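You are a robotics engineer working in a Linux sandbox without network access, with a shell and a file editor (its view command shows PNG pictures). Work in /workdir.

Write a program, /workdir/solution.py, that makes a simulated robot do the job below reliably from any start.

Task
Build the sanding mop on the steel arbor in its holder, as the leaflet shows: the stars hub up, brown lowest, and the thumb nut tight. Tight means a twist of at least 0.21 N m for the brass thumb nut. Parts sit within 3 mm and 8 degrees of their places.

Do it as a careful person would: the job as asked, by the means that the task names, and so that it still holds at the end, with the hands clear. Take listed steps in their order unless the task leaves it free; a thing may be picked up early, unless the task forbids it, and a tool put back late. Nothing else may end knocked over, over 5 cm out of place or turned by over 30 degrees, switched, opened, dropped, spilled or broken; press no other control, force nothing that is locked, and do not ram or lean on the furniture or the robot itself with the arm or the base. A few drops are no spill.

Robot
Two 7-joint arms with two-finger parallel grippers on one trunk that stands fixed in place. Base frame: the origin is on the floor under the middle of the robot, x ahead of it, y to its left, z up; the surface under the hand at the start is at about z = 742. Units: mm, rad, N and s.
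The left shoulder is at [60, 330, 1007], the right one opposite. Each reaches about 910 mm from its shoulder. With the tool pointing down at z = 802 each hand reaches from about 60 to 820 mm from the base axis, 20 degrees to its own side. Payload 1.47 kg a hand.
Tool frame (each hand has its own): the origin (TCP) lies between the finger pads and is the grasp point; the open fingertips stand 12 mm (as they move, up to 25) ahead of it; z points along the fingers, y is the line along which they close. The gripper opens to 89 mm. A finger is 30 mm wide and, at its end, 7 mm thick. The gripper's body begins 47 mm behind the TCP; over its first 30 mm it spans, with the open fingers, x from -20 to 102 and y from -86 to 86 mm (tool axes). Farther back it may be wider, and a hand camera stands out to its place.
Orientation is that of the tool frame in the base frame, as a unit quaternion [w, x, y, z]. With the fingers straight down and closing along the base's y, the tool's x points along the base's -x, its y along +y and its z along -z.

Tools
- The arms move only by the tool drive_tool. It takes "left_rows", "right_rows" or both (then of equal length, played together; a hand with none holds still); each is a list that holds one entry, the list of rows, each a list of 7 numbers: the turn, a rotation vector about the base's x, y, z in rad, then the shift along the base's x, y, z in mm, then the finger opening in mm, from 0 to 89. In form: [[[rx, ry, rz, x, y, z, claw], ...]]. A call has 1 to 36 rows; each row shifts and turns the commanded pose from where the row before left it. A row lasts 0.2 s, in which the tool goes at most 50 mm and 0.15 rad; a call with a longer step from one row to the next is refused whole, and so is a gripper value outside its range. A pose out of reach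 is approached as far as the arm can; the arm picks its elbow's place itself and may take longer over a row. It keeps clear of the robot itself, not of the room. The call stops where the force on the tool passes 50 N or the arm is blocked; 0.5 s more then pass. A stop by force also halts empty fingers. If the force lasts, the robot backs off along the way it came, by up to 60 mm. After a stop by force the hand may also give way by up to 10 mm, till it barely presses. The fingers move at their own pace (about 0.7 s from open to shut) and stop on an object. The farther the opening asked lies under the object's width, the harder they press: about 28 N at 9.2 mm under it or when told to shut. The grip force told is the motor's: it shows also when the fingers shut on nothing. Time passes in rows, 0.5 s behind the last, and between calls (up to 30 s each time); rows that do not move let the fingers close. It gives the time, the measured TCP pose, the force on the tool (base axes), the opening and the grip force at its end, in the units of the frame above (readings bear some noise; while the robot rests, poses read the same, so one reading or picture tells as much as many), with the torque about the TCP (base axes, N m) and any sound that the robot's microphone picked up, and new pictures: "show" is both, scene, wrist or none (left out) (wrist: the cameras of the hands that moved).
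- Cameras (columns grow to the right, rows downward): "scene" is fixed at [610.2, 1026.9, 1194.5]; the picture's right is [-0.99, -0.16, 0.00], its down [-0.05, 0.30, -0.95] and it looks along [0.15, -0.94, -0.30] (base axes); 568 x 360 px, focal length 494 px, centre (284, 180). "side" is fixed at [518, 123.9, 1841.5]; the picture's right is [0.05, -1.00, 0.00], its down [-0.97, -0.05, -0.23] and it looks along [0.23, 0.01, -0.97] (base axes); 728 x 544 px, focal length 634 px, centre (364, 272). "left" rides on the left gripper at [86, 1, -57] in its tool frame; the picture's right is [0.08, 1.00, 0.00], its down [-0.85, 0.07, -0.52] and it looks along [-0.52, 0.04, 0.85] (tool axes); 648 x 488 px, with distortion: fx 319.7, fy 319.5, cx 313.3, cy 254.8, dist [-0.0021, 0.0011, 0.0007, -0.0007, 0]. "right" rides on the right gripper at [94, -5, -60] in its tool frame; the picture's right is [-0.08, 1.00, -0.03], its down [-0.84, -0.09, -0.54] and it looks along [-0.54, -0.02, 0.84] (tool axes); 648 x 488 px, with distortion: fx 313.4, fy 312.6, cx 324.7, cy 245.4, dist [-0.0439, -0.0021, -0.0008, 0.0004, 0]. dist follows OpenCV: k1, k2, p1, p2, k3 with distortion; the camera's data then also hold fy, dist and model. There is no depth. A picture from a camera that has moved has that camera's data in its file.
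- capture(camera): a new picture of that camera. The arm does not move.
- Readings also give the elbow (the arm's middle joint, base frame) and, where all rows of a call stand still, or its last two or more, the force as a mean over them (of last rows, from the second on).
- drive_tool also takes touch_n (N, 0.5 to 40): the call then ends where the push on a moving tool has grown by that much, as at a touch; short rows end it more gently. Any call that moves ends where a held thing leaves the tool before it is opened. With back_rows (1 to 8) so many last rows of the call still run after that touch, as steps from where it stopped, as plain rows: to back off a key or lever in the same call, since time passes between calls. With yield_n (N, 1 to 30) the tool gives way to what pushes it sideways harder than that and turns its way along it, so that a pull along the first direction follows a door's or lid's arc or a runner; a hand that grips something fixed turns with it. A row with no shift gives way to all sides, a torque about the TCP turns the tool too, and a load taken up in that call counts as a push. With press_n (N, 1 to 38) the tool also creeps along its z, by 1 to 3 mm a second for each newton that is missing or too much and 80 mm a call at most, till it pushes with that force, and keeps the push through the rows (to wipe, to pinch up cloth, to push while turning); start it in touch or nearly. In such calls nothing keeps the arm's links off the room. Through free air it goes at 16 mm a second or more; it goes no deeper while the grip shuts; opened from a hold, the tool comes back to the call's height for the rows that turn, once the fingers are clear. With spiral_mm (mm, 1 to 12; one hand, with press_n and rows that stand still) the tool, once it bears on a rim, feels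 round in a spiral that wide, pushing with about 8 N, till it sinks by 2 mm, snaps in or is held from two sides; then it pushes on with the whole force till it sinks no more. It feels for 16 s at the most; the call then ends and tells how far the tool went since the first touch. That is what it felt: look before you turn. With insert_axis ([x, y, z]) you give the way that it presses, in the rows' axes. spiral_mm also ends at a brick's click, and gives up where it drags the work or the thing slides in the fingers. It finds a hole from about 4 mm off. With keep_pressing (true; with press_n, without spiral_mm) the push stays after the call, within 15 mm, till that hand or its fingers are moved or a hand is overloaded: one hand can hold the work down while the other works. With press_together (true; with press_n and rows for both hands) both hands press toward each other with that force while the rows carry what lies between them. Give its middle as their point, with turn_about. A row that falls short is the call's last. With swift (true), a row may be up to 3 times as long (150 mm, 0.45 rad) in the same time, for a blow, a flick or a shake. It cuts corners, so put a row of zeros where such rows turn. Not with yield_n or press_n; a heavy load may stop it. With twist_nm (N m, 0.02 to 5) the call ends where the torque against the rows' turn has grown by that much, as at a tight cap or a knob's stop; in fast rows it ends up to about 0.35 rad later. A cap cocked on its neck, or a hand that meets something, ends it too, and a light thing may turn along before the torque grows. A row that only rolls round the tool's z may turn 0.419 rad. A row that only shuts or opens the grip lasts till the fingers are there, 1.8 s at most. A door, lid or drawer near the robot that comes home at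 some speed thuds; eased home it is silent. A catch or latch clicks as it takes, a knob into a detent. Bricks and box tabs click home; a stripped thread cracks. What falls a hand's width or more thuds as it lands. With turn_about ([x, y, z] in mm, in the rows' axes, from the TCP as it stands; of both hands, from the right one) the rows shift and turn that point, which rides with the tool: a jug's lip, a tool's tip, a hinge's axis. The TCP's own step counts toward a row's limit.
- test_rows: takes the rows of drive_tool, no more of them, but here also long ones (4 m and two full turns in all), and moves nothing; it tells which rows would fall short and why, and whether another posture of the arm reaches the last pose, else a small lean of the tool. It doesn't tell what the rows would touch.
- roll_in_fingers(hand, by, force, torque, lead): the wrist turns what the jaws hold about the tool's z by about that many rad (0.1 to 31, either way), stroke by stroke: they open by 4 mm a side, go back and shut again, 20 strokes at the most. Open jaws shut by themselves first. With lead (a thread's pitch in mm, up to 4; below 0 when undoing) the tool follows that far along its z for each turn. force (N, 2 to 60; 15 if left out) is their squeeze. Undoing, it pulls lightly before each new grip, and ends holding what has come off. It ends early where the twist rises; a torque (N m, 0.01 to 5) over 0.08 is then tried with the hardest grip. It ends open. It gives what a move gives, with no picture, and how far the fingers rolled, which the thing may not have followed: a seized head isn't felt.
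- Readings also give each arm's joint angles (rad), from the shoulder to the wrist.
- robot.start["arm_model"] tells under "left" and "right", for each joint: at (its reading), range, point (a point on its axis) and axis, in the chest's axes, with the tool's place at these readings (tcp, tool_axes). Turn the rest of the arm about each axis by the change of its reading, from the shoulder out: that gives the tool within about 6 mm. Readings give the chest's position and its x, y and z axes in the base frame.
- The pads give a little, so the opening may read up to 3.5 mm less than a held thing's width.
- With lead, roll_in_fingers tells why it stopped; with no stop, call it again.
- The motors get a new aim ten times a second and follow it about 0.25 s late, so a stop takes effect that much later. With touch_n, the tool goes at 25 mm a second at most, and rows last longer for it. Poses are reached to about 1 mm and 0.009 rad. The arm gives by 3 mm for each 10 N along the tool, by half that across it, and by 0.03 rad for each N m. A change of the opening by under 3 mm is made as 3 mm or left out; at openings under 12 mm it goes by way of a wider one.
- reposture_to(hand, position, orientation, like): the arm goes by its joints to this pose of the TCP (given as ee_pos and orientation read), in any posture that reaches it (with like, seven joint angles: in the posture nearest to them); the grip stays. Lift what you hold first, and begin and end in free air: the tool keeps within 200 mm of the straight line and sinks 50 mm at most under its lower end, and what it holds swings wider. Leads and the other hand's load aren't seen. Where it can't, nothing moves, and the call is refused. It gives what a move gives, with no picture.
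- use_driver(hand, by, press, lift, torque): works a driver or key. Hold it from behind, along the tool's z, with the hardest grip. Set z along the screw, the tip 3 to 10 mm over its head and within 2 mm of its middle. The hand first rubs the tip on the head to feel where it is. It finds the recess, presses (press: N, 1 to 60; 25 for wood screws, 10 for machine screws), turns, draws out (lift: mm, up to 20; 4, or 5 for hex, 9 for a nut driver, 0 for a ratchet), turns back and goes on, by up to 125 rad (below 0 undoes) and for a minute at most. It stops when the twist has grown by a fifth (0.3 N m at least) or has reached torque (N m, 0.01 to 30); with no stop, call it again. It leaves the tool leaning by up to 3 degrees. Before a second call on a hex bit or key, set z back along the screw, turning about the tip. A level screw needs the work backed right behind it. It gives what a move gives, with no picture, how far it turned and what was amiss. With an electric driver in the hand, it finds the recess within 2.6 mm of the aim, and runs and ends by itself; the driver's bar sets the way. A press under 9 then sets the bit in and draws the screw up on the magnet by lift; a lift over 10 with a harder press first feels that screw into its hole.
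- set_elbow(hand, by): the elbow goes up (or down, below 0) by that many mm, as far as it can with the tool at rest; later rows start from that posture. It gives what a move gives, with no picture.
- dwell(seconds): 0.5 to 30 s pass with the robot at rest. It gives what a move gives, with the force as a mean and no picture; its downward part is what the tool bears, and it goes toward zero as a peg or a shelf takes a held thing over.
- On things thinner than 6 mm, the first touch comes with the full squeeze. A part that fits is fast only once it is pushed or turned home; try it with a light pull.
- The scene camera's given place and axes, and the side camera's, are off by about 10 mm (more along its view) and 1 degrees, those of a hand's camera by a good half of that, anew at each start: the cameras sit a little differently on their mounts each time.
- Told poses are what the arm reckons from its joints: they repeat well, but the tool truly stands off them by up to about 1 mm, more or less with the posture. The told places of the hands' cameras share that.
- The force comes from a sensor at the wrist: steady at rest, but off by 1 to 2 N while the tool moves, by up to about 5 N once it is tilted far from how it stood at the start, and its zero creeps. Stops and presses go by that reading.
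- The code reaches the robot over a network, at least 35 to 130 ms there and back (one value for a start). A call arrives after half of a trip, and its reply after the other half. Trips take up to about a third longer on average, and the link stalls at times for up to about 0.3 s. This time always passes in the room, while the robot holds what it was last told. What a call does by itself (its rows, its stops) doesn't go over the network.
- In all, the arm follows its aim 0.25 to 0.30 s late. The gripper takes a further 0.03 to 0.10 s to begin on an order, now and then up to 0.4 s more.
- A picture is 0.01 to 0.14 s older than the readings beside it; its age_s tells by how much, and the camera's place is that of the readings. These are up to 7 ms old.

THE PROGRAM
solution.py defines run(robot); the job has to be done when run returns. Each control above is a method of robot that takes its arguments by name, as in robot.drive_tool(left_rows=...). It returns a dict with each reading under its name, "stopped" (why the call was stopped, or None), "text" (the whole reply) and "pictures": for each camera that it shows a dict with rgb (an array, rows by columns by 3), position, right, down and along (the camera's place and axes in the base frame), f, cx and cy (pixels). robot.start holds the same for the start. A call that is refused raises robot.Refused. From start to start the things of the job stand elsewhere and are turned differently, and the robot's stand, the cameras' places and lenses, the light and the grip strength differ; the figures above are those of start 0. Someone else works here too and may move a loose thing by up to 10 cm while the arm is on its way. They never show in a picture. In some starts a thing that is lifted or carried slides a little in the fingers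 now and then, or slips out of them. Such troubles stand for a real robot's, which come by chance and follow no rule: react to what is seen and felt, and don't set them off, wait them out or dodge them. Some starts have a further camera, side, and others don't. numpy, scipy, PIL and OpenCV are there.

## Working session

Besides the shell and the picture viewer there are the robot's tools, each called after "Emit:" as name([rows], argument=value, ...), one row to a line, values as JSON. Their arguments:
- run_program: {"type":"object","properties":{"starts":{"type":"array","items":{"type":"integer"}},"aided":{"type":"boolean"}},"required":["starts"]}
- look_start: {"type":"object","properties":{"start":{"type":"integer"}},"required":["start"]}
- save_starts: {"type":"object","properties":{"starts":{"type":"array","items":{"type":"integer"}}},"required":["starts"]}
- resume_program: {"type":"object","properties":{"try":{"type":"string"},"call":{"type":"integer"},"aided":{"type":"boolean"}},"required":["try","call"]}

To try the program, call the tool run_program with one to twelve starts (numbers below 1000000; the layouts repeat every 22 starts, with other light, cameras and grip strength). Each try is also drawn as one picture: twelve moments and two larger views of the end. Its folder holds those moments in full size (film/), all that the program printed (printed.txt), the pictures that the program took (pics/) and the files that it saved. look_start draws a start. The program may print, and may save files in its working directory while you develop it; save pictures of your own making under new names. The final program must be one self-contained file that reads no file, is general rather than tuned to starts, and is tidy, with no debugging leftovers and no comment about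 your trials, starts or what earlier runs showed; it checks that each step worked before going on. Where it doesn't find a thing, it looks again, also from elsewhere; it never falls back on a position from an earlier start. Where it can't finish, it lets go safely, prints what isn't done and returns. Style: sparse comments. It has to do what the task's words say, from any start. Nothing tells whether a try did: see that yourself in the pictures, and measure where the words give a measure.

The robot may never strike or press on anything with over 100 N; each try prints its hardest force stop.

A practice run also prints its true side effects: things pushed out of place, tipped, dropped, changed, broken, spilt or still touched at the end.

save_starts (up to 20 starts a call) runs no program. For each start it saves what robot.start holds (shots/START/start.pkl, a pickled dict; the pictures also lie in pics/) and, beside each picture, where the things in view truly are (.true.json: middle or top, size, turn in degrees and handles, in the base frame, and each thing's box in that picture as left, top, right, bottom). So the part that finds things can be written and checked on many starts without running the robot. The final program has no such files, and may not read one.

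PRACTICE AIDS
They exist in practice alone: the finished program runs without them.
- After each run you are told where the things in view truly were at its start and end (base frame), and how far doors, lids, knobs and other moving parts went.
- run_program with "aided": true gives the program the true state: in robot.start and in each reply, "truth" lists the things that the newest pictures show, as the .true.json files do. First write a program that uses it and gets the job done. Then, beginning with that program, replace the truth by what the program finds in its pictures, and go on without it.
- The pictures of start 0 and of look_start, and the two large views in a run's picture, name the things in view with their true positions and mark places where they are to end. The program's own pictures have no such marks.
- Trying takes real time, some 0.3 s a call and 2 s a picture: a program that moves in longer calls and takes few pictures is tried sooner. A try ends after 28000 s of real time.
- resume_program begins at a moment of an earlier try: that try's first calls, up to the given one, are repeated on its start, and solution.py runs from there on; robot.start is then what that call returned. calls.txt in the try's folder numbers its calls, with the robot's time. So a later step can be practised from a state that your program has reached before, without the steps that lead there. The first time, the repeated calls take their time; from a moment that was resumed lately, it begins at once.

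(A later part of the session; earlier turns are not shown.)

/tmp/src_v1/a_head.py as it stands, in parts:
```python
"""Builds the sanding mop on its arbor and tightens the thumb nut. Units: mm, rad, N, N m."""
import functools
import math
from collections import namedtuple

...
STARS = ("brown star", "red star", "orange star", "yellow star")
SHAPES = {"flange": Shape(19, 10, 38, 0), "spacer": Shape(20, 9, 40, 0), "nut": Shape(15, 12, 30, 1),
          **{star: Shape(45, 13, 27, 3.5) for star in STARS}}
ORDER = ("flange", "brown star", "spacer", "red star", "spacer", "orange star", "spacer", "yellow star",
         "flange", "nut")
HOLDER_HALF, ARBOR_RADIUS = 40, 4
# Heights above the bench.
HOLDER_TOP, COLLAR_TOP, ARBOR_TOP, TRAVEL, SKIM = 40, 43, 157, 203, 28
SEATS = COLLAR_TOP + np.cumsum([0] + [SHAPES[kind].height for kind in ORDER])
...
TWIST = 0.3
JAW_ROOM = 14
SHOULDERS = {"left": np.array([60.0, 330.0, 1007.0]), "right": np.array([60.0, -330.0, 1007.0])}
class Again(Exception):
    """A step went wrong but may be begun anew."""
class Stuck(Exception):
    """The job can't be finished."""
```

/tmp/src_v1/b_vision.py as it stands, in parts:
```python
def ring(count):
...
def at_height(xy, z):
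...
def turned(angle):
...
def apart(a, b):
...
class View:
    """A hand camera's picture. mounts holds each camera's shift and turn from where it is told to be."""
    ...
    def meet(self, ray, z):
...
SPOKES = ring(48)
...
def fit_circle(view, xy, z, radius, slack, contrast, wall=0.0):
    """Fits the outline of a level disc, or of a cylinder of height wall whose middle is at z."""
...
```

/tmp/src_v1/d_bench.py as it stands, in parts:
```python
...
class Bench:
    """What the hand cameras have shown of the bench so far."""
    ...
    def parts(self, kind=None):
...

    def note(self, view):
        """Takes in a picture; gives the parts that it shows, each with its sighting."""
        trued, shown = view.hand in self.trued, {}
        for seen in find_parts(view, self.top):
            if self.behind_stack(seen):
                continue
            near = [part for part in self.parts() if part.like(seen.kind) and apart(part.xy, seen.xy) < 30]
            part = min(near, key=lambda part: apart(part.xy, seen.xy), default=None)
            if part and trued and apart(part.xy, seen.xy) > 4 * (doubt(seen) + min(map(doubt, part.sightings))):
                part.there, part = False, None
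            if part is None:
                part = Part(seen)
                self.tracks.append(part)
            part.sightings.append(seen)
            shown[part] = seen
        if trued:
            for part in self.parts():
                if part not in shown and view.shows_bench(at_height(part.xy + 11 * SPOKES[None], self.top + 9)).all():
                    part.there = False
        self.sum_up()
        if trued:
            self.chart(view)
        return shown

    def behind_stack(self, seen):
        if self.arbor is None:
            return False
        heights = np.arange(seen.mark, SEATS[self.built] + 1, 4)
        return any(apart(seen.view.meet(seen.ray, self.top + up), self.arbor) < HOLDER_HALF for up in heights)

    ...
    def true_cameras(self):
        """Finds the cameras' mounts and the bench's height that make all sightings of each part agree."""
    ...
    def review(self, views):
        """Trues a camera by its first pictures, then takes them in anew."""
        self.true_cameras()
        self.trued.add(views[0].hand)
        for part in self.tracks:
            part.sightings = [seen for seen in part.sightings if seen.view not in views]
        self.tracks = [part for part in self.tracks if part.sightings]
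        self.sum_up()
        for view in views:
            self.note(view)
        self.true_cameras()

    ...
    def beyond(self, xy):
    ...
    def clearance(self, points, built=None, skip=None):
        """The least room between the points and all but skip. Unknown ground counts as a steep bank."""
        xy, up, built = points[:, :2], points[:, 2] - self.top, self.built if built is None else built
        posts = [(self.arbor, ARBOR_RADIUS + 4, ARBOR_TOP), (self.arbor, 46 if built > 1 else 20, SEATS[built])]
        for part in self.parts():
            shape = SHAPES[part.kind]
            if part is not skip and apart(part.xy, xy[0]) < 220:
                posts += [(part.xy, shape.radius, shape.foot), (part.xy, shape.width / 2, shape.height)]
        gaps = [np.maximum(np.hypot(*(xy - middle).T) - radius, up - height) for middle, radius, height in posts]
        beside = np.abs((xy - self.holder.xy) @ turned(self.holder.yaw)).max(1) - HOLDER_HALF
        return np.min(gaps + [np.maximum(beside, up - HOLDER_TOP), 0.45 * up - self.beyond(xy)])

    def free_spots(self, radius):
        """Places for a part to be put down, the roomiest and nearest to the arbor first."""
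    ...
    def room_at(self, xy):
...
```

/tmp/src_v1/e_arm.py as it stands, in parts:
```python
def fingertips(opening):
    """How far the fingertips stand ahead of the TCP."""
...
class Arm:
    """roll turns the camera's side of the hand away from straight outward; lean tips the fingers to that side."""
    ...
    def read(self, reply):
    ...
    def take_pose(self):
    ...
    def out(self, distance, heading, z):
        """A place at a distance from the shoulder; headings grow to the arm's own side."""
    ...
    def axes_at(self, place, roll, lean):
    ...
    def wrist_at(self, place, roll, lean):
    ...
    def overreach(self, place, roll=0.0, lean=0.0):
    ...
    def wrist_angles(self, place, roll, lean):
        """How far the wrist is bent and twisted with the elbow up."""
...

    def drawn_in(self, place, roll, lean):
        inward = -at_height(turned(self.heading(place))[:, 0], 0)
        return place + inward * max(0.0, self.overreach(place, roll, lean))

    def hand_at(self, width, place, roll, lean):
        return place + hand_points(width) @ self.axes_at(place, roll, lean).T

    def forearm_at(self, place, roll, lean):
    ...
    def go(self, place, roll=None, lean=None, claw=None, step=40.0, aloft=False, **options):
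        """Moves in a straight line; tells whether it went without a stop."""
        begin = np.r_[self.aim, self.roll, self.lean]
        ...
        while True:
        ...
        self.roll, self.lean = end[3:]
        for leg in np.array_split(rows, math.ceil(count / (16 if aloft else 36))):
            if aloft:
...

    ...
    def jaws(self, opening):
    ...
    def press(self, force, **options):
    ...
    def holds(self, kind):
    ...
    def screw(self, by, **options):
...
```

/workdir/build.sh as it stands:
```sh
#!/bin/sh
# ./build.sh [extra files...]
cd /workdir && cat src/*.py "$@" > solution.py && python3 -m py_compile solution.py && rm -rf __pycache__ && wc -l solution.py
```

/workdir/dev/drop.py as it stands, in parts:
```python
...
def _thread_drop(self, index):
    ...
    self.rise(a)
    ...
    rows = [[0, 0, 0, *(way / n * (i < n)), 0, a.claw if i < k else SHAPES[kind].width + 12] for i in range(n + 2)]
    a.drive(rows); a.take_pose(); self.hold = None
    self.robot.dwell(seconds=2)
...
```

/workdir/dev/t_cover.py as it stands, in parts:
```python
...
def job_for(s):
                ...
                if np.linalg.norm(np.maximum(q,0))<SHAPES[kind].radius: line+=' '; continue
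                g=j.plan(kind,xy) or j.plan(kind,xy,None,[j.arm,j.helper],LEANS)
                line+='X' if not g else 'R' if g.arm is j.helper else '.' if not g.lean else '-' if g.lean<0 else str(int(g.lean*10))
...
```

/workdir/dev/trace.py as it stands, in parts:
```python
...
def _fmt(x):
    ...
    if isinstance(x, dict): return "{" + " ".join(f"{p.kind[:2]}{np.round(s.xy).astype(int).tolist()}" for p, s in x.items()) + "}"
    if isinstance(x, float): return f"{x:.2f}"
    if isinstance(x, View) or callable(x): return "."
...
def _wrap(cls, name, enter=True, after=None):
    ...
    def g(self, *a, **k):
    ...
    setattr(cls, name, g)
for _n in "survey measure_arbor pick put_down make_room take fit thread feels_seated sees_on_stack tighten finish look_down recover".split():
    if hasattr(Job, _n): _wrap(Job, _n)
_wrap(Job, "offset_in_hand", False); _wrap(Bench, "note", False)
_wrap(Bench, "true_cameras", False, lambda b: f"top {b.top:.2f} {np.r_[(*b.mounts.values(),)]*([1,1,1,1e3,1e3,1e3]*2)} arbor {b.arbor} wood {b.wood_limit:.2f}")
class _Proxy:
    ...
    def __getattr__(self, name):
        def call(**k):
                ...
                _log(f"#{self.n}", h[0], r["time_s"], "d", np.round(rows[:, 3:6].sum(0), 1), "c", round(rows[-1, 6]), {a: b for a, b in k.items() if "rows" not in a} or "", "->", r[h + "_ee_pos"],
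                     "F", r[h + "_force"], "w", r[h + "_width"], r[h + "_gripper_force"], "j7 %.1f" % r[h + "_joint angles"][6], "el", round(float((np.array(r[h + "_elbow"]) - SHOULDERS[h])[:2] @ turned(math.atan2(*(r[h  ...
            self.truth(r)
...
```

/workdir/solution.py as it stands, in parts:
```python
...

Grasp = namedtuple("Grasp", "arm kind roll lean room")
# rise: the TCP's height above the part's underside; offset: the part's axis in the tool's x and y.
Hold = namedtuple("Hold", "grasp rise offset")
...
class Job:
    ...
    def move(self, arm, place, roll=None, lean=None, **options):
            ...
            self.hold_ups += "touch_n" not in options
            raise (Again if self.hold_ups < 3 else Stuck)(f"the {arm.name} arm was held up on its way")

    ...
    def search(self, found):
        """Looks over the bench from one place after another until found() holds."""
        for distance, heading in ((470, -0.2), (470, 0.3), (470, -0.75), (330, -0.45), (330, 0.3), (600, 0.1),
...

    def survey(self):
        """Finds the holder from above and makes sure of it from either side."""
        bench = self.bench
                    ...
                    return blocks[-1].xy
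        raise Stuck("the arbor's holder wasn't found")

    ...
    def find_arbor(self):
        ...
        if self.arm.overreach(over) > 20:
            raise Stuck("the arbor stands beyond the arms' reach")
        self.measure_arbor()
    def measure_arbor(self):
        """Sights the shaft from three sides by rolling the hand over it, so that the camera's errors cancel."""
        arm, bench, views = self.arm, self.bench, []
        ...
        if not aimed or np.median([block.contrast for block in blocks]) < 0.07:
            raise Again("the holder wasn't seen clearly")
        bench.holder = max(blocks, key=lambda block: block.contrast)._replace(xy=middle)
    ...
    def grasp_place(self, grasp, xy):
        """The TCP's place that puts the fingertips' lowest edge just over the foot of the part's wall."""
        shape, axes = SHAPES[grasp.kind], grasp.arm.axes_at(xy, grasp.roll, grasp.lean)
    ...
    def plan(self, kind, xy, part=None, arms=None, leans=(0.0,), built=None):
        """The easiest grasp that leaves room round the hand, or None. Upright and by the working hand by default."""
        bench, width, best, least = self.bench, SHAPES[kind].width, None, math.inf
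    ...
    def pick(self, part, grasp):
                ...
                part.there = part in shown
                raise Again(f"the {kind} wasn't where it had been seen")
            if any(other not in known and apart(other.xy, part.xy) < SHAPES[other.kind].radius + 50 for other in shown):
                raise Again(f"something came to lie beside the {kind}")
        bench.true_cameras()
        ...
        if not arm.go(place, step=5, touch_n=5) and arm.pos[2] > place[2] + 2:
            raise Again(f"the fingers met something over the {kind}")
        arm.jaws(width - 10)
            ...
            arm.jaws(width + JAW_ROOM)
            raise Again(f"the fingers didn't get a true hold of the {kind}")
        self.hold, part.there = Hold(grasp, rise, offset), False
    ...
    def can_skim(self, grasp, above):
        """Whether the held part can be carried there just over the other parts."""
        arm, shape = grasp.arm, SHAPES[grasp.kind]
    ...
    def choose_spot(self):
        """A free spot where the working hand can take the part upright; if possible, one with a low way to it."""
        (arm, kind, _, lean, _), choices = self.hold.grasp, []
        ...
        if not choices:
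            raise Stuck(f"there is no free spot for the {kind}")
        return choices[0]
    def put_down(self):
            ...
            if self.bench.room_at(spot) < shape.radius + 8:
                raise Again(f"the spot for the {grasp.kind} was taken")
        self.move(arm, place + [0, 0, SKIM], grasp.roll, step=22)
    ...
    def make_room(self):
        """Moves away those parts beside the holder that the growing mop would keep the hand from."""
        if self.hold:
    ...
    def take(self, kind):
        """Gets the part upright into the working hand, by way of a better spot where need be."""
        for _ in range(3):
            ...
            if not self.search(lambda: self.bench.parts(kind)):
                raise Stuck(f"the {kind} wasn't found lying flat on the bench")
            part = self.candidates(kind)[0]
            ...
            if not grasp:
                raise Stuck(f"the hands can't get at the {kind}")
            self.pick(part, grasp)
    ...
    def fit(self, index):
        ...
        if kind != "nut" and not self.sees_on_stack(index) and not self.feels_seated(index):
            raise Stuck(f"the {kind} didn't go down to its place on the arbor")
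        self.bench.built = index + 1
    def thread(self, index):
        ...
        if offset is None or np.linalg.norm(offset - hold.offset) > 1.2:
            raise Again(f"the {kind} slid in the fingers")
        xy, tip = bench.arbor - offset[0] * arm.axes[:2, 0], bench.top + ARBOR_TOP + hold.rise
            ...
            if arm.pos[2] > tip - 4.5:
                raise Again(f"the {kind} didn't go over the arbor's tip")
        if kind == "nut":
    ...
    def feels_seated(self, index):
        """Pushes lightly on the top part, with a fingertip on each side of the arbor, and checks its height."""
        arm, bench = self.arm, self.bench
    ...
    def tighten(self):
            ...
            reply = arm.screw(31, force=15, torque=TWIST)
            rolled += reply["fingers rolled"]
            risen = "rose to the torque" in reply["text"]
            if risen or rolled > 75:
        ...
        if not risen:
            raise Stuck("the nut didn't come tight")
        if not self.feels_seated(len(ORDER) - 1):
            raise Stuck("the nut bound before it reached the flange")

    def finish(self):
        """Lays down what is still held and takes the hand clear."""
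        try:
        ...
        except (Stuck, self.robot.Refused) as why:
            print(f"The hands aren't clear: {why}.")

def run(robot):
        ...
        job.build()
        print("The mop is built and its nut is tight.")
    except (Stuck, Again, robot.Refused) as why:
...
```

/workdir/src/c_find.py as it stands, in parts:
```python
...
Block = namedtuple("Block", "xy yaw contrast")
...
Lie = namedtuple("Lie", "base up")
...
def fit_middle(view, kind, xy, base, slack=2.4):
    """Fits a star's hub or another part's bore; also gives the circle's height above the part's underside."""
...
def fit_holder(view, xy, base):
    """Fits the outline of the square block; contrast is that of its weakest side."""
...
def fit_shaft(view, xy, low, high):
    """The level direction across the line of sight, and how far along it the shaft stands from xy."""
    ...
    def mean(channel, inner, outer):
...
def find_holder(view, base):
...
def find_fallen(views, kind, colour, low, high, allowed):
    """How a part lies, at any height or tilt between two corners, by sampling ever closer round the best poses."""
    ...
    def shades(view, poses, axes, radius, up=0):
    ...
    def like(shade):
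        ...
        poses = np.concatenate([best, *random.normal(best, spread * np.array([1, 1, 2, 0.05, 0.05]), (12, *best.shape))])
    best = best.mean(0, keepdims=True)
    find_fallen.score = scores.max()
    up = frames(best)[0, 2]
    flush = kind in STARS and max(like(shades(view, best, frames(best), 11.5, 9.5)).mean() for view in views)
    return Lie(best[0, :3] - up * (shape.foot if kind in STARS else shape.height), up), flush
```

```bash
cd /workdir && grep -h -o 'heard: [a-z ,]*' runs/010_*/log.txt | sort | uniq -c; python3 - <<'E'
p='src/c_find.py'; s=open(p).read()
s=s.replace('''    best = best.mean(0, keepdims=True)
    find_fallen.score = scores.max()
    up = frames(best)[0, 2]
    flush = kind in STARS and max(like(shades(view, best, frames(best), 11.5, 9.5)).mean() for view in views)
    return Lie(best[0, :3] - up * (shape.foot if kind in STARS else shape.height), up), flush
''','''    if scores.max() < 0.3:
        return None
    best = best[:1]
    up = frames(best)[0, 2]
    if kind in STARS and max(like(shades(view, best, frames(best), 11, 11)).mean() for view in views) > 0.35:
        up = -up
    return Lie(best[0, :3] - up * ((shape.foot if kind in STARS else shape.height) - 1.8), up)
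''')
open(p,'w').write(s)

p='src/e_arm.py'; s=open(p).read()
a=s.index('    def drawn_in'); b=s.index('    def hand_at')
s=s[:a]+'''    def handy(self, place, roll, lean):
        """The nearest place within reach where the upper arm doesn't lean back, toward things that aren't seen."""
        *flat, up = self.wrist_at(place, roll, lean) - self.shoulder
        nearest = math.sqrt(max(0, self.FOREARM ** 2 - (up - self.UPPER_ARM) ** 2)) - 40
        shift = max(0, nearest - math.hypot(*flat)) - max(0, self.overreach(place, roll, lean))
        return place + shift * at_height(turned(self.heading(place))[:, 0], 0)

'''+s[b:]
a=s.index('    def go('); b=s.index('        for leg in')
s=s[:a]+'''    def path(self, begin, end, steps):
        """Poses (place, roll, lean) on an arc about the shoulder."""
        ends = [(apart(place, self.shoulder), self.side * self.heading(place), place[2], *angles)
                for place, *angles in (begin, end)]
        return [(self.out(*pose[:3]), *pose[3:]) for pose in np.linspace(*ends, steps + 1)]

    def go(self, place, roll=None, lean=None, claw=None, step=40.0, aloft=False, **options):
        """Moves to a pose; tells whether it went without a stop."""
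        begin = self.aim, self.roll, self.lean
        end = place, self.roll if roll is None else roll, self.lean if lean is None else lean
        askew = Rot.from_matrix(self.axes @ self.axes_at(*begin).T).as_rotvec()
        for count in itertools.count(max(1, math.ceil(np.linalg.norm(place - self.aim) / step))):
            poses = self.path(begin, end, count)
            frames = (Rot.from_rotvec(np.linspace(askew, 0 * askew, count + 1))
                      * Rot.from_matrix(np.array([self.axes_at(*pose) for pose in poses])))
            turns, shifts = frames[1:] * frames[:-1].inv(), np.diff([pose[0] for pose in poses], axis=0)
            if turns.magnitude().max() < 0.145 and np.linalg.norm(shifts, axis=1).max() < 1.1 * step:
                break
        rows = np.c_[turns.as_rotvec(), shifts, [self.claw if claw is None else claw] * count]
        self.roll, self.lean = end[1:]
'''+s[b:]
open(p,'w').write(s)

p='src/a_head.py'; s=open(p).read()
s=s.replace('import functools\n','import functools\nimport itertools\n')
s=s.replace('HOLDER_TOP, COLLAR_TOP, ARBOR_TOP, TRAVEL, SKIM = 40, 43, 157, 203, 28','HOLDER_TOP, COLLAR_TOP, NUT_START, ARBOR_TOP = 40, 43, 149, 157\nTRAVEL, HOVER, SKIM = 203, 70, 28')
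open(p,'w').write(s)

p='src/d_bench.py'; s=open(p).read()
s=s.replace('''    def note(self, view):''','''    def lacks(self, kind, parts=None):
        return len(self.parts(kind) if parts is None else parts) < ORDER[self.built:].count(kind)

    def lies_free(self, part):
        return all(apart(part.xy, other.xy) > SHAPES[part.kind].radius + SHAPES[other.kind].radius - 3
                   for other in self.parts() if other is not part)

    def flat_at(self, xy):
        return Lie(at_height(xy, self.top), np.array([0, 0, 1.0]))

    def note(self, view):''')
open(p,'w').write(s)
E
cat > src/f_job.py <<'E'


Grasp = namedtuple("Grasp", "arm kind roll lean room")
# lean: the hand's lean when the part is level; rise: the TCP's height above the part's underside;
# offset: the part's axis in the tool's x and y.
Hold = namedtuple("Hold", "arm kind lean rise offset")
ROLLS = np.linspace(-2.88, 2.88, 25)
LEANS = (0.0, 0.15, 0.3, 0.42, 0.54, 0.66, 0.8, 0.95, -0.15, -0.3, -0.42)


class Job:
    def __init__(self, robot):
        self.robot, self.bench = robot, Bench()
        self.arm, self.helper = Arm(robot, "left"), Arm(robot, "right")
        self.busy = self.hold = self.astray = None
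        self.first_views = {hand: [] for hand in SHOULDERS}
        self.hold_ups = 0

    def build(self):
        self.persist(self.find_arbor)
        self.search(lambda: not any(map(self.bench.lacks, SHAPES)))
        self.persist(self.make_room)
        for index in range(len(ORDER)):
            self.persist(self.fit, index)

    @staticmethod
    def persist(step, *details):
        for tries_left in reversed(range(8)):
            try:
                return step(*details)
            except Again as why:
                if not tries_left:
                    raise Stuck(why) from why

    # Moving

    def move(self, arm, place, roll=None, lean=None, **options):
        came = arm.aim
        went = arm.go(place, roll, lean, **options)
        self.check_hold()
        if not went or np.linalg.norm(arm.pos - place) > 8:
            back = came - arm.pos
            arm.go(arm.pos + back * min(1, 40 / (np.linalg.norm(back) + 1)), step=10)
            self.hold_ups += "touch_n" not in options
            raise (Again if self.hold_ups < 3 else Stuck)(f"the {arm.name} arm was held up on its way")

    def check_hold(self):
        hold = self.hold
        if hold and not hold.arm.holds(hold.kind):
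            self.hold, self.astray = None, (hold.kind, hold.arm.pos[:2])
            raise Again(f"the {hold.kind} slipped out of the fingers")

    def rise(self, arm):
        low, high = (at_height(arm.aim[:2], self.bench.top + height) for height in (HOVER, TRAVEL))
        if arm.pos[2] < high[2] - 3:
            high = arm.handy(high, arm.roll, arm.lean)
            if arm.pos[2] < low[2] - 10 and apart(high, low) > 20:
                self.move(arm, arm.handy(low, arm.roll, arm.lean), step=15)
            self.move(arm, high, step=25)

    def park(self, arm):
        self.rise(arm)
        self.move(arm, arm.out(385, 0.25, 1100), lean=0, aloft=True)

    def travel(self, arm, place, roll=0.0, lean=0.0, claw=None):
        if self.busy is not arm:
            self.park(self.helper if arm is self.arm else self.arm)
            self.busy = arm
        self.rise(arm)
        place = arm.handy(at_height(place[:2], max([self.bench.top + TRAVEL, *place[2:]])), roll, lean)
        self.move(arm, place, roll, lean, claw=claw, aloft=not self.hold)

    # Looking

    def view(self, arm):
        return View(self.robot.capture(camera=arm.name)["pictures"][arm.name], arm.name, self.bench.mounts)

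    def look(self, arm):
        view = self.view(arm)
        if arm.name not in self.bench.trued:
            self.first_views[arm.name].append(view)
        return view, self.bench.note(view)

    def look_down(self, arm, distance, heading):
        self.travel(arm, arm.out(distance, heading, 1130), 0, min(0.55, (distance - 370) / 270), claw=89)
        return self.look(arm)[0]

    def look_round(self, arm, xy, rolls, height=TRAVEL, lean=0.0):
        """Views of a place from several sides."""
        views = []
        for roll in math.copysign(1, arm.roll) * np.array(rolls):
            aside = height * math.sin(lean) * turned(arm.heading(xy) + roll)[:, 0]
            self.travel(arm, at_height(xy + aside, self.bench.top + height), roll, lean, claw=89)
            views.append(self.look(arm)[0])
        return views

    def search(self, found):
        """Looks over the bench from one place after another until found() holds."""
        for distance, heading in ((490, -0.2), (490, 0.3), (490, -0.75), (430, -0.45), (430, 0.3), (600, 0.1),
                                  (600, -0.5), (450, -1.0)):
            if not found():
                self.persist(self.look_down, self.arm, distance, heading)
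        return found()

    def survey(self):
        """Finds the holder from above and makes sure of it from either side."""
        for arm, distance, heading in ((self.arm, 490, -0.2), (self.arm, 490, -0.7), (self.arm, 490, 0.25),
                                       (self.arm, 430, -0.3), (self.arm, 620, -0.3), (self.helper, 490, -0.2)):
            guess = max(self.look_for_holder(arm, distance, heading), key=lambda block: block.contrast, default=None)
            if guess:
                heading = np.clip(arm.side * arm.heading(guess.xy), -0.45, 0.1)
                blocks = [block for aside in (0.4, -0.4) for block in self.look_for_holder(arm, 490, heading + aside)
                          if apart(block.xy, guess.xy) < 30]
                if blocks:
                    return blocks[-1].xy
        raise Stuck("the arbor's holder wasn't found")

    def look_for_holder(self, arm, distance, heading):
        view = self.look_down(arm, distance, heading)
        self.bench.true_cameras()
        return find_holder(view, self.bench.top)

    def find_arbor(self):
        bench = self.bench
        if bench.arbor is None:
            bench.arbor = self.survey()
        over = at_height(bench.arbor, bench.top + ARBOR_TOP + 30)
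        if self.helper.overreach(over) < self.arm.overreach(over) - 50:
            self.arm, self.helper = self.helper, self.arm
            for heading in (-0.2, -0.7):
                self.look_down(self.arm, 490, heading)
        if self.arm.overreach(over) > 20:
            raise Stuck("the arbor stands beyond the arms' reach")
        self.measure_arbor()

    def measure_arbor(self):
        """Sights the shaft from three sides by rolling the hand over it, so that the camera's errors cancel."""
        arm, bench = self.arm, self.bench
        views = self.look_round(arm, bench.arbor, (2, -2, 0))
        if arm.name not in bench.trued:
            bench.review(self.first_views[arm.name])
        blocks = [fit_holder(view, bench.arbor, bench.top) for view in views]
        middle = np.median([block.xy for block in blocks], 0)
        aimed, bench.arbor = apart(middle, bench.arbor) < 12, middle
        if not aimed or np.median([block.contrast for block in blocks]) < 0.07:
            raise Again("the holder wasn't seen clearly")
        bench.holder = max(blocks, key=lambda block: block.contrast)._replace(xy=middle)
        across, offsets = zip(*(fit_shaft(view, middle, bench.top + 100, bench.top + ARBOR_TOP - 5) for view in views))
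        *shift, bias = np.linalg.solve(np.c_[across, np.ones(3)], offsets)
        if np.linalg.norm(shift) < 2.5 and abs(bias) < 1.5:
            bench.arbor = middle + shift

    def sees_on_arbor(self, kind, height):
        bench, shape = self.bench, SHAPES[kind]
        self.rise(self.arm)
        if apart(self.arm.pos, bench.arbor) > 5 or self.arm.width < shape.width + 20:
            self.travel(self.arm, bench.arbor, claw=shape.width + 24)
        view = self.view(self.arm)
        if kind in STARS:
            circle = fit_middle(view, kind, bench.arbor, bench.top + height)[0]
        else:
            circle = fit_circle(view, bench.arbor, bench.top + height + shape.height, shape.radius, 2.5, different)
        return (circle is not None and circle.cover > 0.6 and apart(circle.xy, bench.arbor) < 2
                and abs(2 * circle.radius - shape.width) < 2)

    def offset_in_hand(self, kind, rise):
        arm, view = self.arm, self.view(self.arm)
        tcp = view.told_place - arm.axes @ arm.eye
        circle, mark = fit_middle(view, kind, tcp[:2], tcp[2] - rise)
        if circle is None or circle.cover < 0.4:
            return None
        return ((at_height(circle.xy, tcp[2] - rise + mark) - tcp) @ arm.axes)[:2]

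    # Picking up and putting down

    @staticmethod
    def grasp_place(grasp, lie):
        """The TCP's place that puts the fingertips' lowest edge just over the foot of the part's wall."""
        shape, axes = SHAPES[grasp.kind], grasp.arm.axes_at(lie.base, grasp.roll, grasp.lean)
        lean = math.asin(axes[:, 0] @ lie.up)
        side, ahead = math.copysign(1, lean), (axes[:, 0] - math.sin(lean) * lie.up) / math.cos(lean)
        inset = 2.2 / max(math.tan(abs(lean)), 2.2 / 15)
        edge = lie.base - side * inset * ahead + (shape.foot + 1.0) * lie.up
        return edge - axes @ [-15 * side, 0, fingertips(shape.width)]

    def plan(self, kind, lie, part=None, arms=None, leans=(0.0,), built=None):
        """The easiest grasp that leaves room round the hand, or None. Upright and by the working hand by default."""
        bench, options, best, least = self.bench, [], None, math.inf
        for arm, roll, lean in itertools.product(arms or [self.arm], ROLLS, leans):
            along_pads, across_pads, _ = lie.up @ arm.axes_at(lie.base, roll, lean)
            if along_pads > -0.45 and abs(across_pads) < 0.13 and apart(lie.base, arm.shoulder) > 200:
                effort = 4 * abs(roll - 0.1 * arm.side) + 42 * abs(along_pads) + 22 * (arm is self.helper)
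                options.append((effort, Grasp(arm, kind, roll, lean, 0)))
        for effort, grasp in sorted(options, key=lambda option: option[0]):
            if effort > least:
                break
            pose = self.grasp_place(grasp, lie), grasp.roll, grasp.lean
            bend, twist = grasp.arm.wrist_angles(*pose)
            if grasp.arm.overreach(*pose) > 0 or abs(twist) > 2.9:
                continue
            hand = grasp.arm.hand_at(SHAPES[kind].width, *pose)
            room = bench.clearance(np.concatenate([hand, grasp.arm.forearm_at(*pose)]), built, part)
            risks = 14 - room, bench.beyond(hand[:, :2]).max() + 15, 0.5 - bend
            cost = effort + np.maximum(risks, 0) @ [2, 0.15, 20]
            if room > 2 and cost < least:
                best, least = grasp._replace(room=room), cost
        return best

    def pick(self, part, grasp):
        arm, bench, kind = grasp.arm, self.bench, part.kind
        if arm.name not in bench.trued:
            self.look_down(arm, 490, -0.7)
            self.look_round(arm, part.xy, (1.8, -1.8, 0), 290)
            bench.review(self.first_views[arm.name])
        self.travel(arm, self.grasp_place(grasp, bench.flat_at(part.xy)), grasp.roll, grasp.lean,
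                    claw=SHAPES[kind].width + JAW_ROOM)
        known = set(bench.parts())
        for close in (False, True):
            if close:
                above = at_height(self.grasp_place(grasp, bench.flat_at(part.xy))[:2], bench.top + HOVER)
                guard = {"step": 5, "touch_n": 6} if grasp.room < 10 else {"step": 22}
                self.move(arm, arm.handy(above, grasp.roll, grasp.lean), **guard)
            shown = self.look(arm)[1]
            part.there &= part in shown or not close
            if not part.there or part.kind != kind:
                raise Again(f"the {kind} wasn't where it had been seen")
            if any(other not in known and apart(other.xy, part.xy) < SHAPES[other.kind].radius + 50 for other in shown):
                raise Again(f"something came to lie beside the {kind}")
        bench.true_cameras()
        seen = shown[part]
        self.seize(grasp, bench.flat_at(seen.view.meet(seen.ray, bench.top + seen.mark)), 2)
        part.there = False
        if arm is self.arm and not grasp.lean:
            self.hold = self.hold._replace(offset=self.offset_in_hand(kind, self.hold.rise))
        self.draw_out(part.xy, 18)

    def seize(self, grasp, lie, shortfall):
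        arm, kind, place = grasp.arm, grasp.kind, self.grasp_place(grasp, lie)
        self.astray = kind, lie.base[:2]
        if not arm.go(place, step=5, touch_n=5) and arm.pos[2] > place[2] + shortfall:
            raise Again(f"the fingers met something over the {kind}")
        arm.jaws(SHAPES[kind].width - 10)
        if not arm.holds(kind):
            arm.jaws(SHAPES[kind].width + JAW_ROOM)
            raise Again(f"the fingers didn't get a true hold of the {kind}")
        lean = math.asin(arm.axes_at(place, grasp.roll, grasp.lean)[:, 0] @ lie.up)
        self.hold, self.astray = Hold(arm, kind, lean, arm.pos[2] - lie.base[2], None), None

    def draw_out(self, xy, lift):
        """Takes the held part out from under the mop's stars."""
        arm, away = self.hold.arm, xy - self.bench.arbor
        overhang = SHAPES[STARS[0]].radius + SHAPES[self.hold.kind].radius + 10 - np.linalg.norm(away)
        if overhang > 0:
            place = arm.aim + at_height(overhang * away / np.linalg.norm(away), lift)
            self.move(arm, arm.handy(place, arm.roll, arm.lean), step=6)

    def can_skim(self, grasp, above):
        """Whether the held part can be carried there just over the other parts."""
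        arm, shape = grasp.arm, SHAPES[grasp.kind]
        begin = at_height(arm.aim[:2], above[2]), arm.roll, arm.lean
        for pose in arm.path(begin, (above, grasp.roll, grasp.lean), 20):
            load = at_height(pose[0][:2] + (shape.radius + 5) * SPOKES, self.bench.top + SKIM)
            room = self.bench.clearance(np.concatenate([arm.hand_at(shape.width, *pose), arm.forearm_at(*pose), load]))
            if room < 6 or arm.wrist_angles(*pose)[0] < 0.45:
                return False
        return True

    def choose_spot(self):
        """A free spot where the working hand can take the part upright; if possible, one with a low way to it."""
        bench, (arm, kind, lean, *_), choices = self.bench, self.hold, []
        for spot in bench.free_spots(SHAPES[kind].radius):
            if 340 < apart(spot, self.arm.shoulder) < 660 and all(apart(spot, other) > 40 for other, *_ in choices):
                grasp = self.plan(kind, bench.flat_at(spot), arms=[arm], leans=[lean])
                if grasp and grasp.room > 8:
                    low = arm.pos[2] < bench.top + HOVER
                    if low and self.can_skim(grasp, self.grasp_place(grasp, bench.flat_at(spot)) + [0, 0, SKIM]):
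                        return spot, grasp, True
                    choices.append((spot, grasp, False))
                    if not low or len(choices) > 12:
                        break
        if not choices:
            raise Stuck(f"there is no free spot for the {kind}")
        return choices[0]

    def put_down(self):
        spot, grasp, low = self.choose_spot()
        arm, shape, place = grasp.arm, SHAPES[grasp.kind], self.grasp_place(grasp, self.bench.flat_at(spot))
        if low:
            self.move(arm, at_height(arm.aim[:2], place[2] + SKIM), step=10)
        else:
            if grasp.lean > 0.31:
                # Leaning less on the way keeps the wrist from straightening, which swings the elbow out.
                self.travel(arm, at_height(spot, self.bench.top + TRAVEL + 25), grasp.roll, 0.3)
            self.travel(arm, place, grasp.roll, grasp.lean)
            self.look(arm)
            if self.bench.room_at(spot) < shape.radius + 8:
                raise Again(f"the spot for the {grasp.kind} was taken")
        self.move(arm, place + [0, 0, SKIM], grasp.roll, step=22)
        arm.go(place - [0, 0, 4], step=2.5, touch_n=4)
        self.check_hold()
        self.hold = None
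        arm.jaws(shape.width + JAW_ROOM)
        self.rise(arm)
        self.look(arm)

    def retrieve(self, kind, near):
        """Finds a part that fell or was missed and, unless it lies flat and free on the bench, lays it there."""
        bench = self.bench
        views = self.look_round(self.arm, near, (2, 0, -2), 300, 0.27)
        bench.true_cameras()
        sure = [part for part in bench.parts(kind) if len(part.sightings) > 1 and bench.lies_free(part)]
        if kind in STARS or bench.lacks(kind, sure):
            lie = bench.fallen(views, kind, near, [] if kind in STARS else sure)
            if lie is None:
                if not self.search(lambda: not bench.lacks(kind)):
                    raise Stuck(f"the {kind} wasn't found again")
            elif lie.up[2] < 0:
                raise Stuck(f"the {kind} has fallen on its hub")
            elif lie.base[2] > bench.top + 4 or all(apart(part.xy, lie.base) > 3 for part in sure):
                for part in bench.parts(kind):
                    part.there = kind not in STARS and (part in sure or apart(part.xy, lie.base) > 35)
                self.lay_flat(kind, lie)
        self.astray = None

    def lay_flat(self, kind, lie):
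        grasp = self.plan(kind, lie._replace(base=lie.base + [0, 0, 6]), arms=[self.arm, self.helper], leans=LEANS)
        if not grasp:
            raise Stuck(f"the hands can't get at the fallen {kind}")
        above = self.grasp_place(grasp, lie) + [0, 0, 50]
        self.travel(grasp.arm, above, grasp.roll, grasp.lean, claw=SHAPES[kind].width + JAW_ROOM)
        self.seize(grasp, lie._replace(base=lie.base - [0, 0, 3]), 10)
        self.draw_out(lie.base[:2], 4)
        self.rise(grasp.arm)
        self.put_down()

    def tidy_up(self):
        if self.hold:
            self.put_down()
        if self.astray:
            self.retrieve(*self.astray)

    def candidates(self, kind):
        return sorted(self.bench.parts(kind), key=lambda part: apart(part.xy, self.bench.arbor))

    def make_room(self):
        """Moves away those parts beside the holder that the growing mop would keep the hand from."""
        self.tidy_up()
        for index, kind in reversed(list(enumerate(ORDER))):
            for part in self.candidates(kind)[ORDER[:index].count(kind):][:1]:
                now, later = (self.plan(kind, self.bench.flat_at(part.xy), part, built=built) for built in (0, index))
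                if now and (later.room if later else 0) < min(7, now.room - 2):
                    self.pick(part, now)
                    self.put_down()

    def take(self, kind):
        """Gets the part upright into the working hand, by way of a better spot where need be."""
        for _ in range(3):
            self.tidy_up()
            if not self.search(lambda: self.bench.parts(kind)):
                raise Stuck(f"the {kind} wasn't found")
            part = self.candidates(kind)[0]
            lie = self.bench.flat_at(part.xy)
            grasp = self.plan(kind, lie, part) or self.plan(kind, lie, part, [self.arm, self.helper], LEANS)
            if not grasp:
                raise Stuck(f"the hands can't get at the {kind}")
            self.pick(part, grasp)
            if self.hold.offset is not None:
                return
        raise Again(f"the {kind} couldn't be taken upright")

    # Building

    def fit(self, index):
        kind = ORDER[index]
        self.take(kind)
        try:
            self.thread(index)
        except Again:
            if self.hold or not self.sees_on_arbor(kind, NUT_START if kind == "nut" else SEATS[index]):
                raise
            self.astray = None
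            if kind == "nut":
                self.move(self.arm, at_height(self.bench.arbor, self.bench.top + NUT_START + 27), step=3, touch_n=4)
        if kind == "nut":
            self.tighten()
        elif not self.sees_on_arbor(kind, SEATS[index]) and not self.feels_seated(index):
            raise Stuck(f"the {kind} didn't go down to its place on the arbor")
        self.bench.built = index + 1

    def thread(self, index):
        arm, bench, kind, hold = self.arm, self.bench, ORDER[index], self.hold
        self.travel(arm, bench.arbor)
        offset = self.offset_in_hand(kind, hold.rise)
        if offset is None or np.linalg.norm(offset - hold.offset) > 1.2:
            raise Again(f"the {kind} slid in the fingers")
        xy, tip = bench.arbor - offset[0] * arm.axes[:2, 0], bench.top + ARBOR_TOP + hold.rise
        self.move(arm, at_height(xy, tip + 5), step=6, touch_n=4)
        arm.go(at_height(xy, tip - 12), step=1.5, touch_n=3)
        self.check_hold()
        if arm.pos[2] > tip - 4.5:
            arm.press(8, spiral_mm=4)
            self.check_hold()
            if arm.pos[2] > tip - 4.5:
                raise Again(f"the {kind} didn't go over the arbor's tip")
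        if kind == "nut":
            arm.press(5)
            self.check_hold()
            self.hold = None
            return
        # The palm stays clear of the arbor's tip; the lowest parts slide the rest of the way.
        lowest = bench.top + max(ARBOR_TOP - 42, SEATS[index] + hold.rise - 2)
        arm.go(at_height(arm.aim[:2], lowest), 0, 0, step=4, touch_n=6)
        self.hold = None
        arm.jaws(SHAPES[kind].width + 24)

    def feels_seated(self, index):
        """Pushes lightly on the top part, with a fingertip on each side of the arbor, and checks its height."""
        arm, bench = self.arm, self.bench
        self.travel(arm, bench.arbor, claw=18)
        due = bench.top + SEATS[index + 1] + fingertips(18)
        arm.go(at_height(bench.arbor, max(bench.top + ARBOR_TOP - 42, due - 6)), step=1.5, touch_n=6)
        felt = arm.pos[2]
        self.rise(arm)
        return abs(felt - due) < 3 or self.sees_on_arbor(ORDER[index], SEATS[index])

    def tighten(self):
        arm, rolled, risen = self.arm, 0.0, False
        for _ in range(8):
            reply = arm.screw(31, force=15, torque=TWIST)
            rolled += reply["fingers rolled"]
            risen = "rose to the torque" in reply["text"]
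            if risen or rolled > 75:
                break
        if not risen:
            raise Stuck("the nut didn't come tight")
        if not self.feels_seated(len(ORDER) - 1):
            raise Stuck("the nut bound before it reached the flange")

    def finish(self):
        """Lays down what is still held and takes the hand clear."""
        try:
            if self.hold:
                self.persist(lambda: self.hold and self.put_down())
            if self.busy:
                self.persist(self.park, self.busy)
        except (Stuck, self.robot.Refused) as why:
            print(f"The hands aren't clear: {why}.")


def run(robot):
    job = Job(robot)
    try:
        job.build()
        print("The mop is built and its nut is tight.")
    except (Stuck, Again, robot.Refused) as why:
        print(f"Not finished: {why}. Not fitted: {', '.join(ORDER[job.bench.built:])}.")
    job.finish()
E
python3 - <<'E'
p='/workdir/src/d_bench.py'; s=open(p).read()
s=s.replace('''    def behind_stack(self''','''    def fallen(self, views, kind, near, others):
        """How a part lies that is neither on the arbor nor one of the others, or None."""
        colours = [seen.rim.inside - seen.view.bench for part in self.tracks if part.kind == kind
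                   for seen in part.sightings]
        taken = np.array([self.arbor] + [part.xy for part in others])

        def allowed(xy):
            return (np.linalg.norm(xy[:, None] - taken, axis=-1).min(1) > 14) & (self.beyond(xy) < 50)

        corners = at_height(near - 220, self.top), at_height(near + 220, self.top + SEATS[self.built] + 20)
        return find_fallen(views, kind, np.median(colours, 0), *corners, allowed)

    def behind_stack(self''')
s=s.replace('''        posts = [(self.arbor, ARBOR_RADIUS + 4, ARBOR_TOP), (self.arbor, 46 if built > 1 else 20, SEATS[built])]
        for part in self.parts():
            shape = SHAPES[part.kind]
            if part is not skip and apart(part.xy, xy[0]) < 220:
                posts += [(part.xy, shape.radius, shape.foot), (part.xy, shape.width / 2, shape.height)]
''','''        loose = [(part.xy, part.kind, 0) for part in self.parts() if part is not skip and apart(part.xy, xy[0]) < 220]
        posts = [(self.arbor, ARBOR_RADIUS + 4, ARBOR_TOP)]
        for at, kind, base in loose + [(self.arbor, *fitted) for fitted in zip(ORDER[:built], SEATS)][-2:]:
            shape = SHAPES[kind]
            posts += [(at, shape.radius, base + shape.foot), (at, shape.width / 2, base + shape.height)]
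''')
open(p,'w').write(s)
p='/workdir/dev/trace.py'; s=open(p).read()
s=s.replace('sees_on_stack tighten finish look_down recover','sees_on_arbor tighten finish look_down retrieve lay_flat seize turn_over')
s=s.replace('''    if isinstance(x, float):''','''    if isinstance(x, Lie): return f"Lie({np.round(x.base, 1)} {x.up})"
    if isinstance(x, float):''')
s=s.replace('_wrap(Bench, "note", False)','_wrap(Bench, "note", False); _wrap(Bench, "fallen", False)')
s=s.replace('''"el", round(''','''"ex", round(r[h + "_elbow"][0]), "el", round(''')
open(p,'w').write(s)
p='/workdir/dev/drop.py'; s=open(p).read()
s=s.replace('a.take_pose(); self.hold = None','a.take_pose(); self.hold = None; self.astray = kind, a.pos[:2] - way / n * max(0, n - k - 2)')
open(p,'w').write(s)
E
sed -i 's/g=j.plan(kind,xy) or j.plan(kind,xy,/xy=b.flat_at(xy); g=j.plan(kind,xy) or j.plan(kind,xy,/' dev/t_cover.py
cat > dev/t_fall2.py <<'E'
from t_cover import *
j=job_for(12); b=j.bench
for arbor in ([575,300],[680,250]):
  b.arbor=np.array(arbor,float); b.holder=Block(b.arbor,0.1,1)
  def sh(g): return 'X' if not g else f'{g.arm.name[0]}{g.roll:.1f}/{g.lean:.2f}'
  for kind,built,r,z,tilt in (('brown star',1,76,24,.55),('yellow star',7,76,24,.55),('flange',0,26,41,.08),('spacer',2,35,56.5,0),('spacer',6,35,100.5,0),('flange',8,35,122.5,0),('nut',9,35,122.5,0)):
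    b.built=built; out=[]
    for d in ring(8):
        rr=r if r<50 else 36+40/np.abs(d).max()
        lie=Lie(at_height(b.arbor+rr*d@turned(.1).T,b.top+z+6),at_height(d@turned(.1).T*math.sin(tilt),math.cos(tilt)))
        out.append(sh(j.plan(kind,lie,None,[j.arm,j.helper],LEANS)))
    print(arbor,kind,built,out)
E
cd dev; time python3 t_fall2.py
```

```text
      2 heard: thud 
[575, 300] brown star 1 ['l0.0/-0.30', 'l0.7/-0.42', 'l1.4/-0.42', 'l-1.0/0.54', 'l-2.9/-0.42', 'l1.0/0.54', 'l-1.2/-0.42', 'l-0.5/-0.42']
[575, 300] yellow star 7 ['l0.0/-0.30', 'l0.7/-0.42', 'l1.4/-0.42', 'l-1.0/0.54', 'l-2.9/-0.42', 'l1.0/0.54', 'l-1.2/-0.42', 'l-0.5/-0.42']
[575, 300] flange 0 ['l0.0/-0.42', 'l0.7/-0.42', 'l1.7/-0.42', 'l2.4/-0.42', 'l-2.6/-0.42', 'l-2.2/-0.42', 'l-1.2/-0.42', 'l-0.5/-0.42']
[575, 300] spacer 2 ['l0.2/-0.30', 'l0.7/-0.30', 'l1.7/-0.30', 'l2.4/-0.30', 'l0.2/0.66', 'l-2.2/-0.30', 'l-1.2/-0.30', 'l-0.5/-0.30']
[575, 300] spacer 6 ['l0.0/0.00', 'l0.5/0.00', 'l-1.2/0.00', 'l-0.2/0.00', 'l0.0/0.00', 'l0.7/0.00', 'l-1.0/0.00', 'l-0.2/0.00']
[575, 300] flange 8 ['l0.0/0.00', 'l0.5/0.00', 'l-1.2/0.00', 'l-0.2/0.00', 'l0.0/0.00', 'l0.7/0.00', 'l-1.0/0.00', 'l-0.2/0.00']
[575, 300] nut 9 ['l0.2/0.00', 'l1.0/0.00', 'l-1.4/0.00', 'l-0.7/0.00', 'l0.2/0.00', 'l1.0/0.00', 'l-1.4/0.00', 'l-0.5/0.00']
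[680, 250] brown star 1 ['l0.2/0.15', 'l0.7/0.00', 'l1.4/-0.42', 'l-0.7/0.54', 'l0.5/0.66', 'l1.0/0.54', 'l-1.2/-0.42', 'l-0.2/0.15']
[680, 250] yellow star 7 ['l0.0/0.15', 'l0.7/0.00', 'l1.4/-0.42', 'l-0.7/0.54', 'l0.5/0.66', 'l1.0/0.54', 'l-1.2/-0.42', 'l-0.5/0.15']
[680, 250] flange 0 ['X', 'l1.2/-0.42', 'l1.7/-0.42', 'l2.4/-0.42', 'l-2.6/-0.42', 'l-1.9/-0.42', 'l-1.2/-0.42', 'X']
[680, 250] spacer 2 ['X', 'l1.0/-0.30', 'l1.7/-0.30', 'l2.4/-0.30', 'l-2.9/-0.30', 'l-1.9/-0.30', 'l-1.2/-0.30', 'l-1.0/-0.30']
[680, 250] spacer 6 ['l0.0/0.00', 'l0.7/0.00', 'l-1.0/0.00', 'l-0.2/0.00', 'l0.0/0.00', 'l0.7/0.00', 'l-1.0/0.00', 'l-0.2/0.00']
[680, 250] flange 8 ['l0.0/0.00', 'l0.7/0.00', 'l-1.0/0.00', 'l-0.2/0.00', 'l0.0/0.00', 'l0.7/0.00', 'l-1.0/0.00', 'l-0.2/0.00']
[680, 250] nut 9 ['l0.2/0.00', 'l1.0/0.00', 'l-1.4/0.00', 'l-0.5/0.00', 'l0.2/0.00', 'l1.0/0.00', 'l-1.2/0.00', 'l-0.5/0.00']
real	0m10.115s
user	0m10.236s
sys	0m0.068s
```

```bash
cd /workdir && python3 - <<'E'
p='src/f_job.py'; s=open(p).read()
s=s.replace('''            rolled += reply["fingers rolled"]
''','''            if arm.width < SHAPES["nut"].width - 3:
                self.astray = "nut", self.bench.arbor
                raise Again("the nut fell off the arbor")
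            rolled += reply["fingers rolled"]
''')
open(p,'w').write(s)
E
grep -n 'drawn_in\|sees_on_stack\|hold.grasp' src/*.py dev/trace.py dev/drop.py; ./build.sh dev/trace.py dev/drop.py; python3 -m pyflakes solution.py
```

```text
1235 solution.py
python3.13: No module named pyflakes
```

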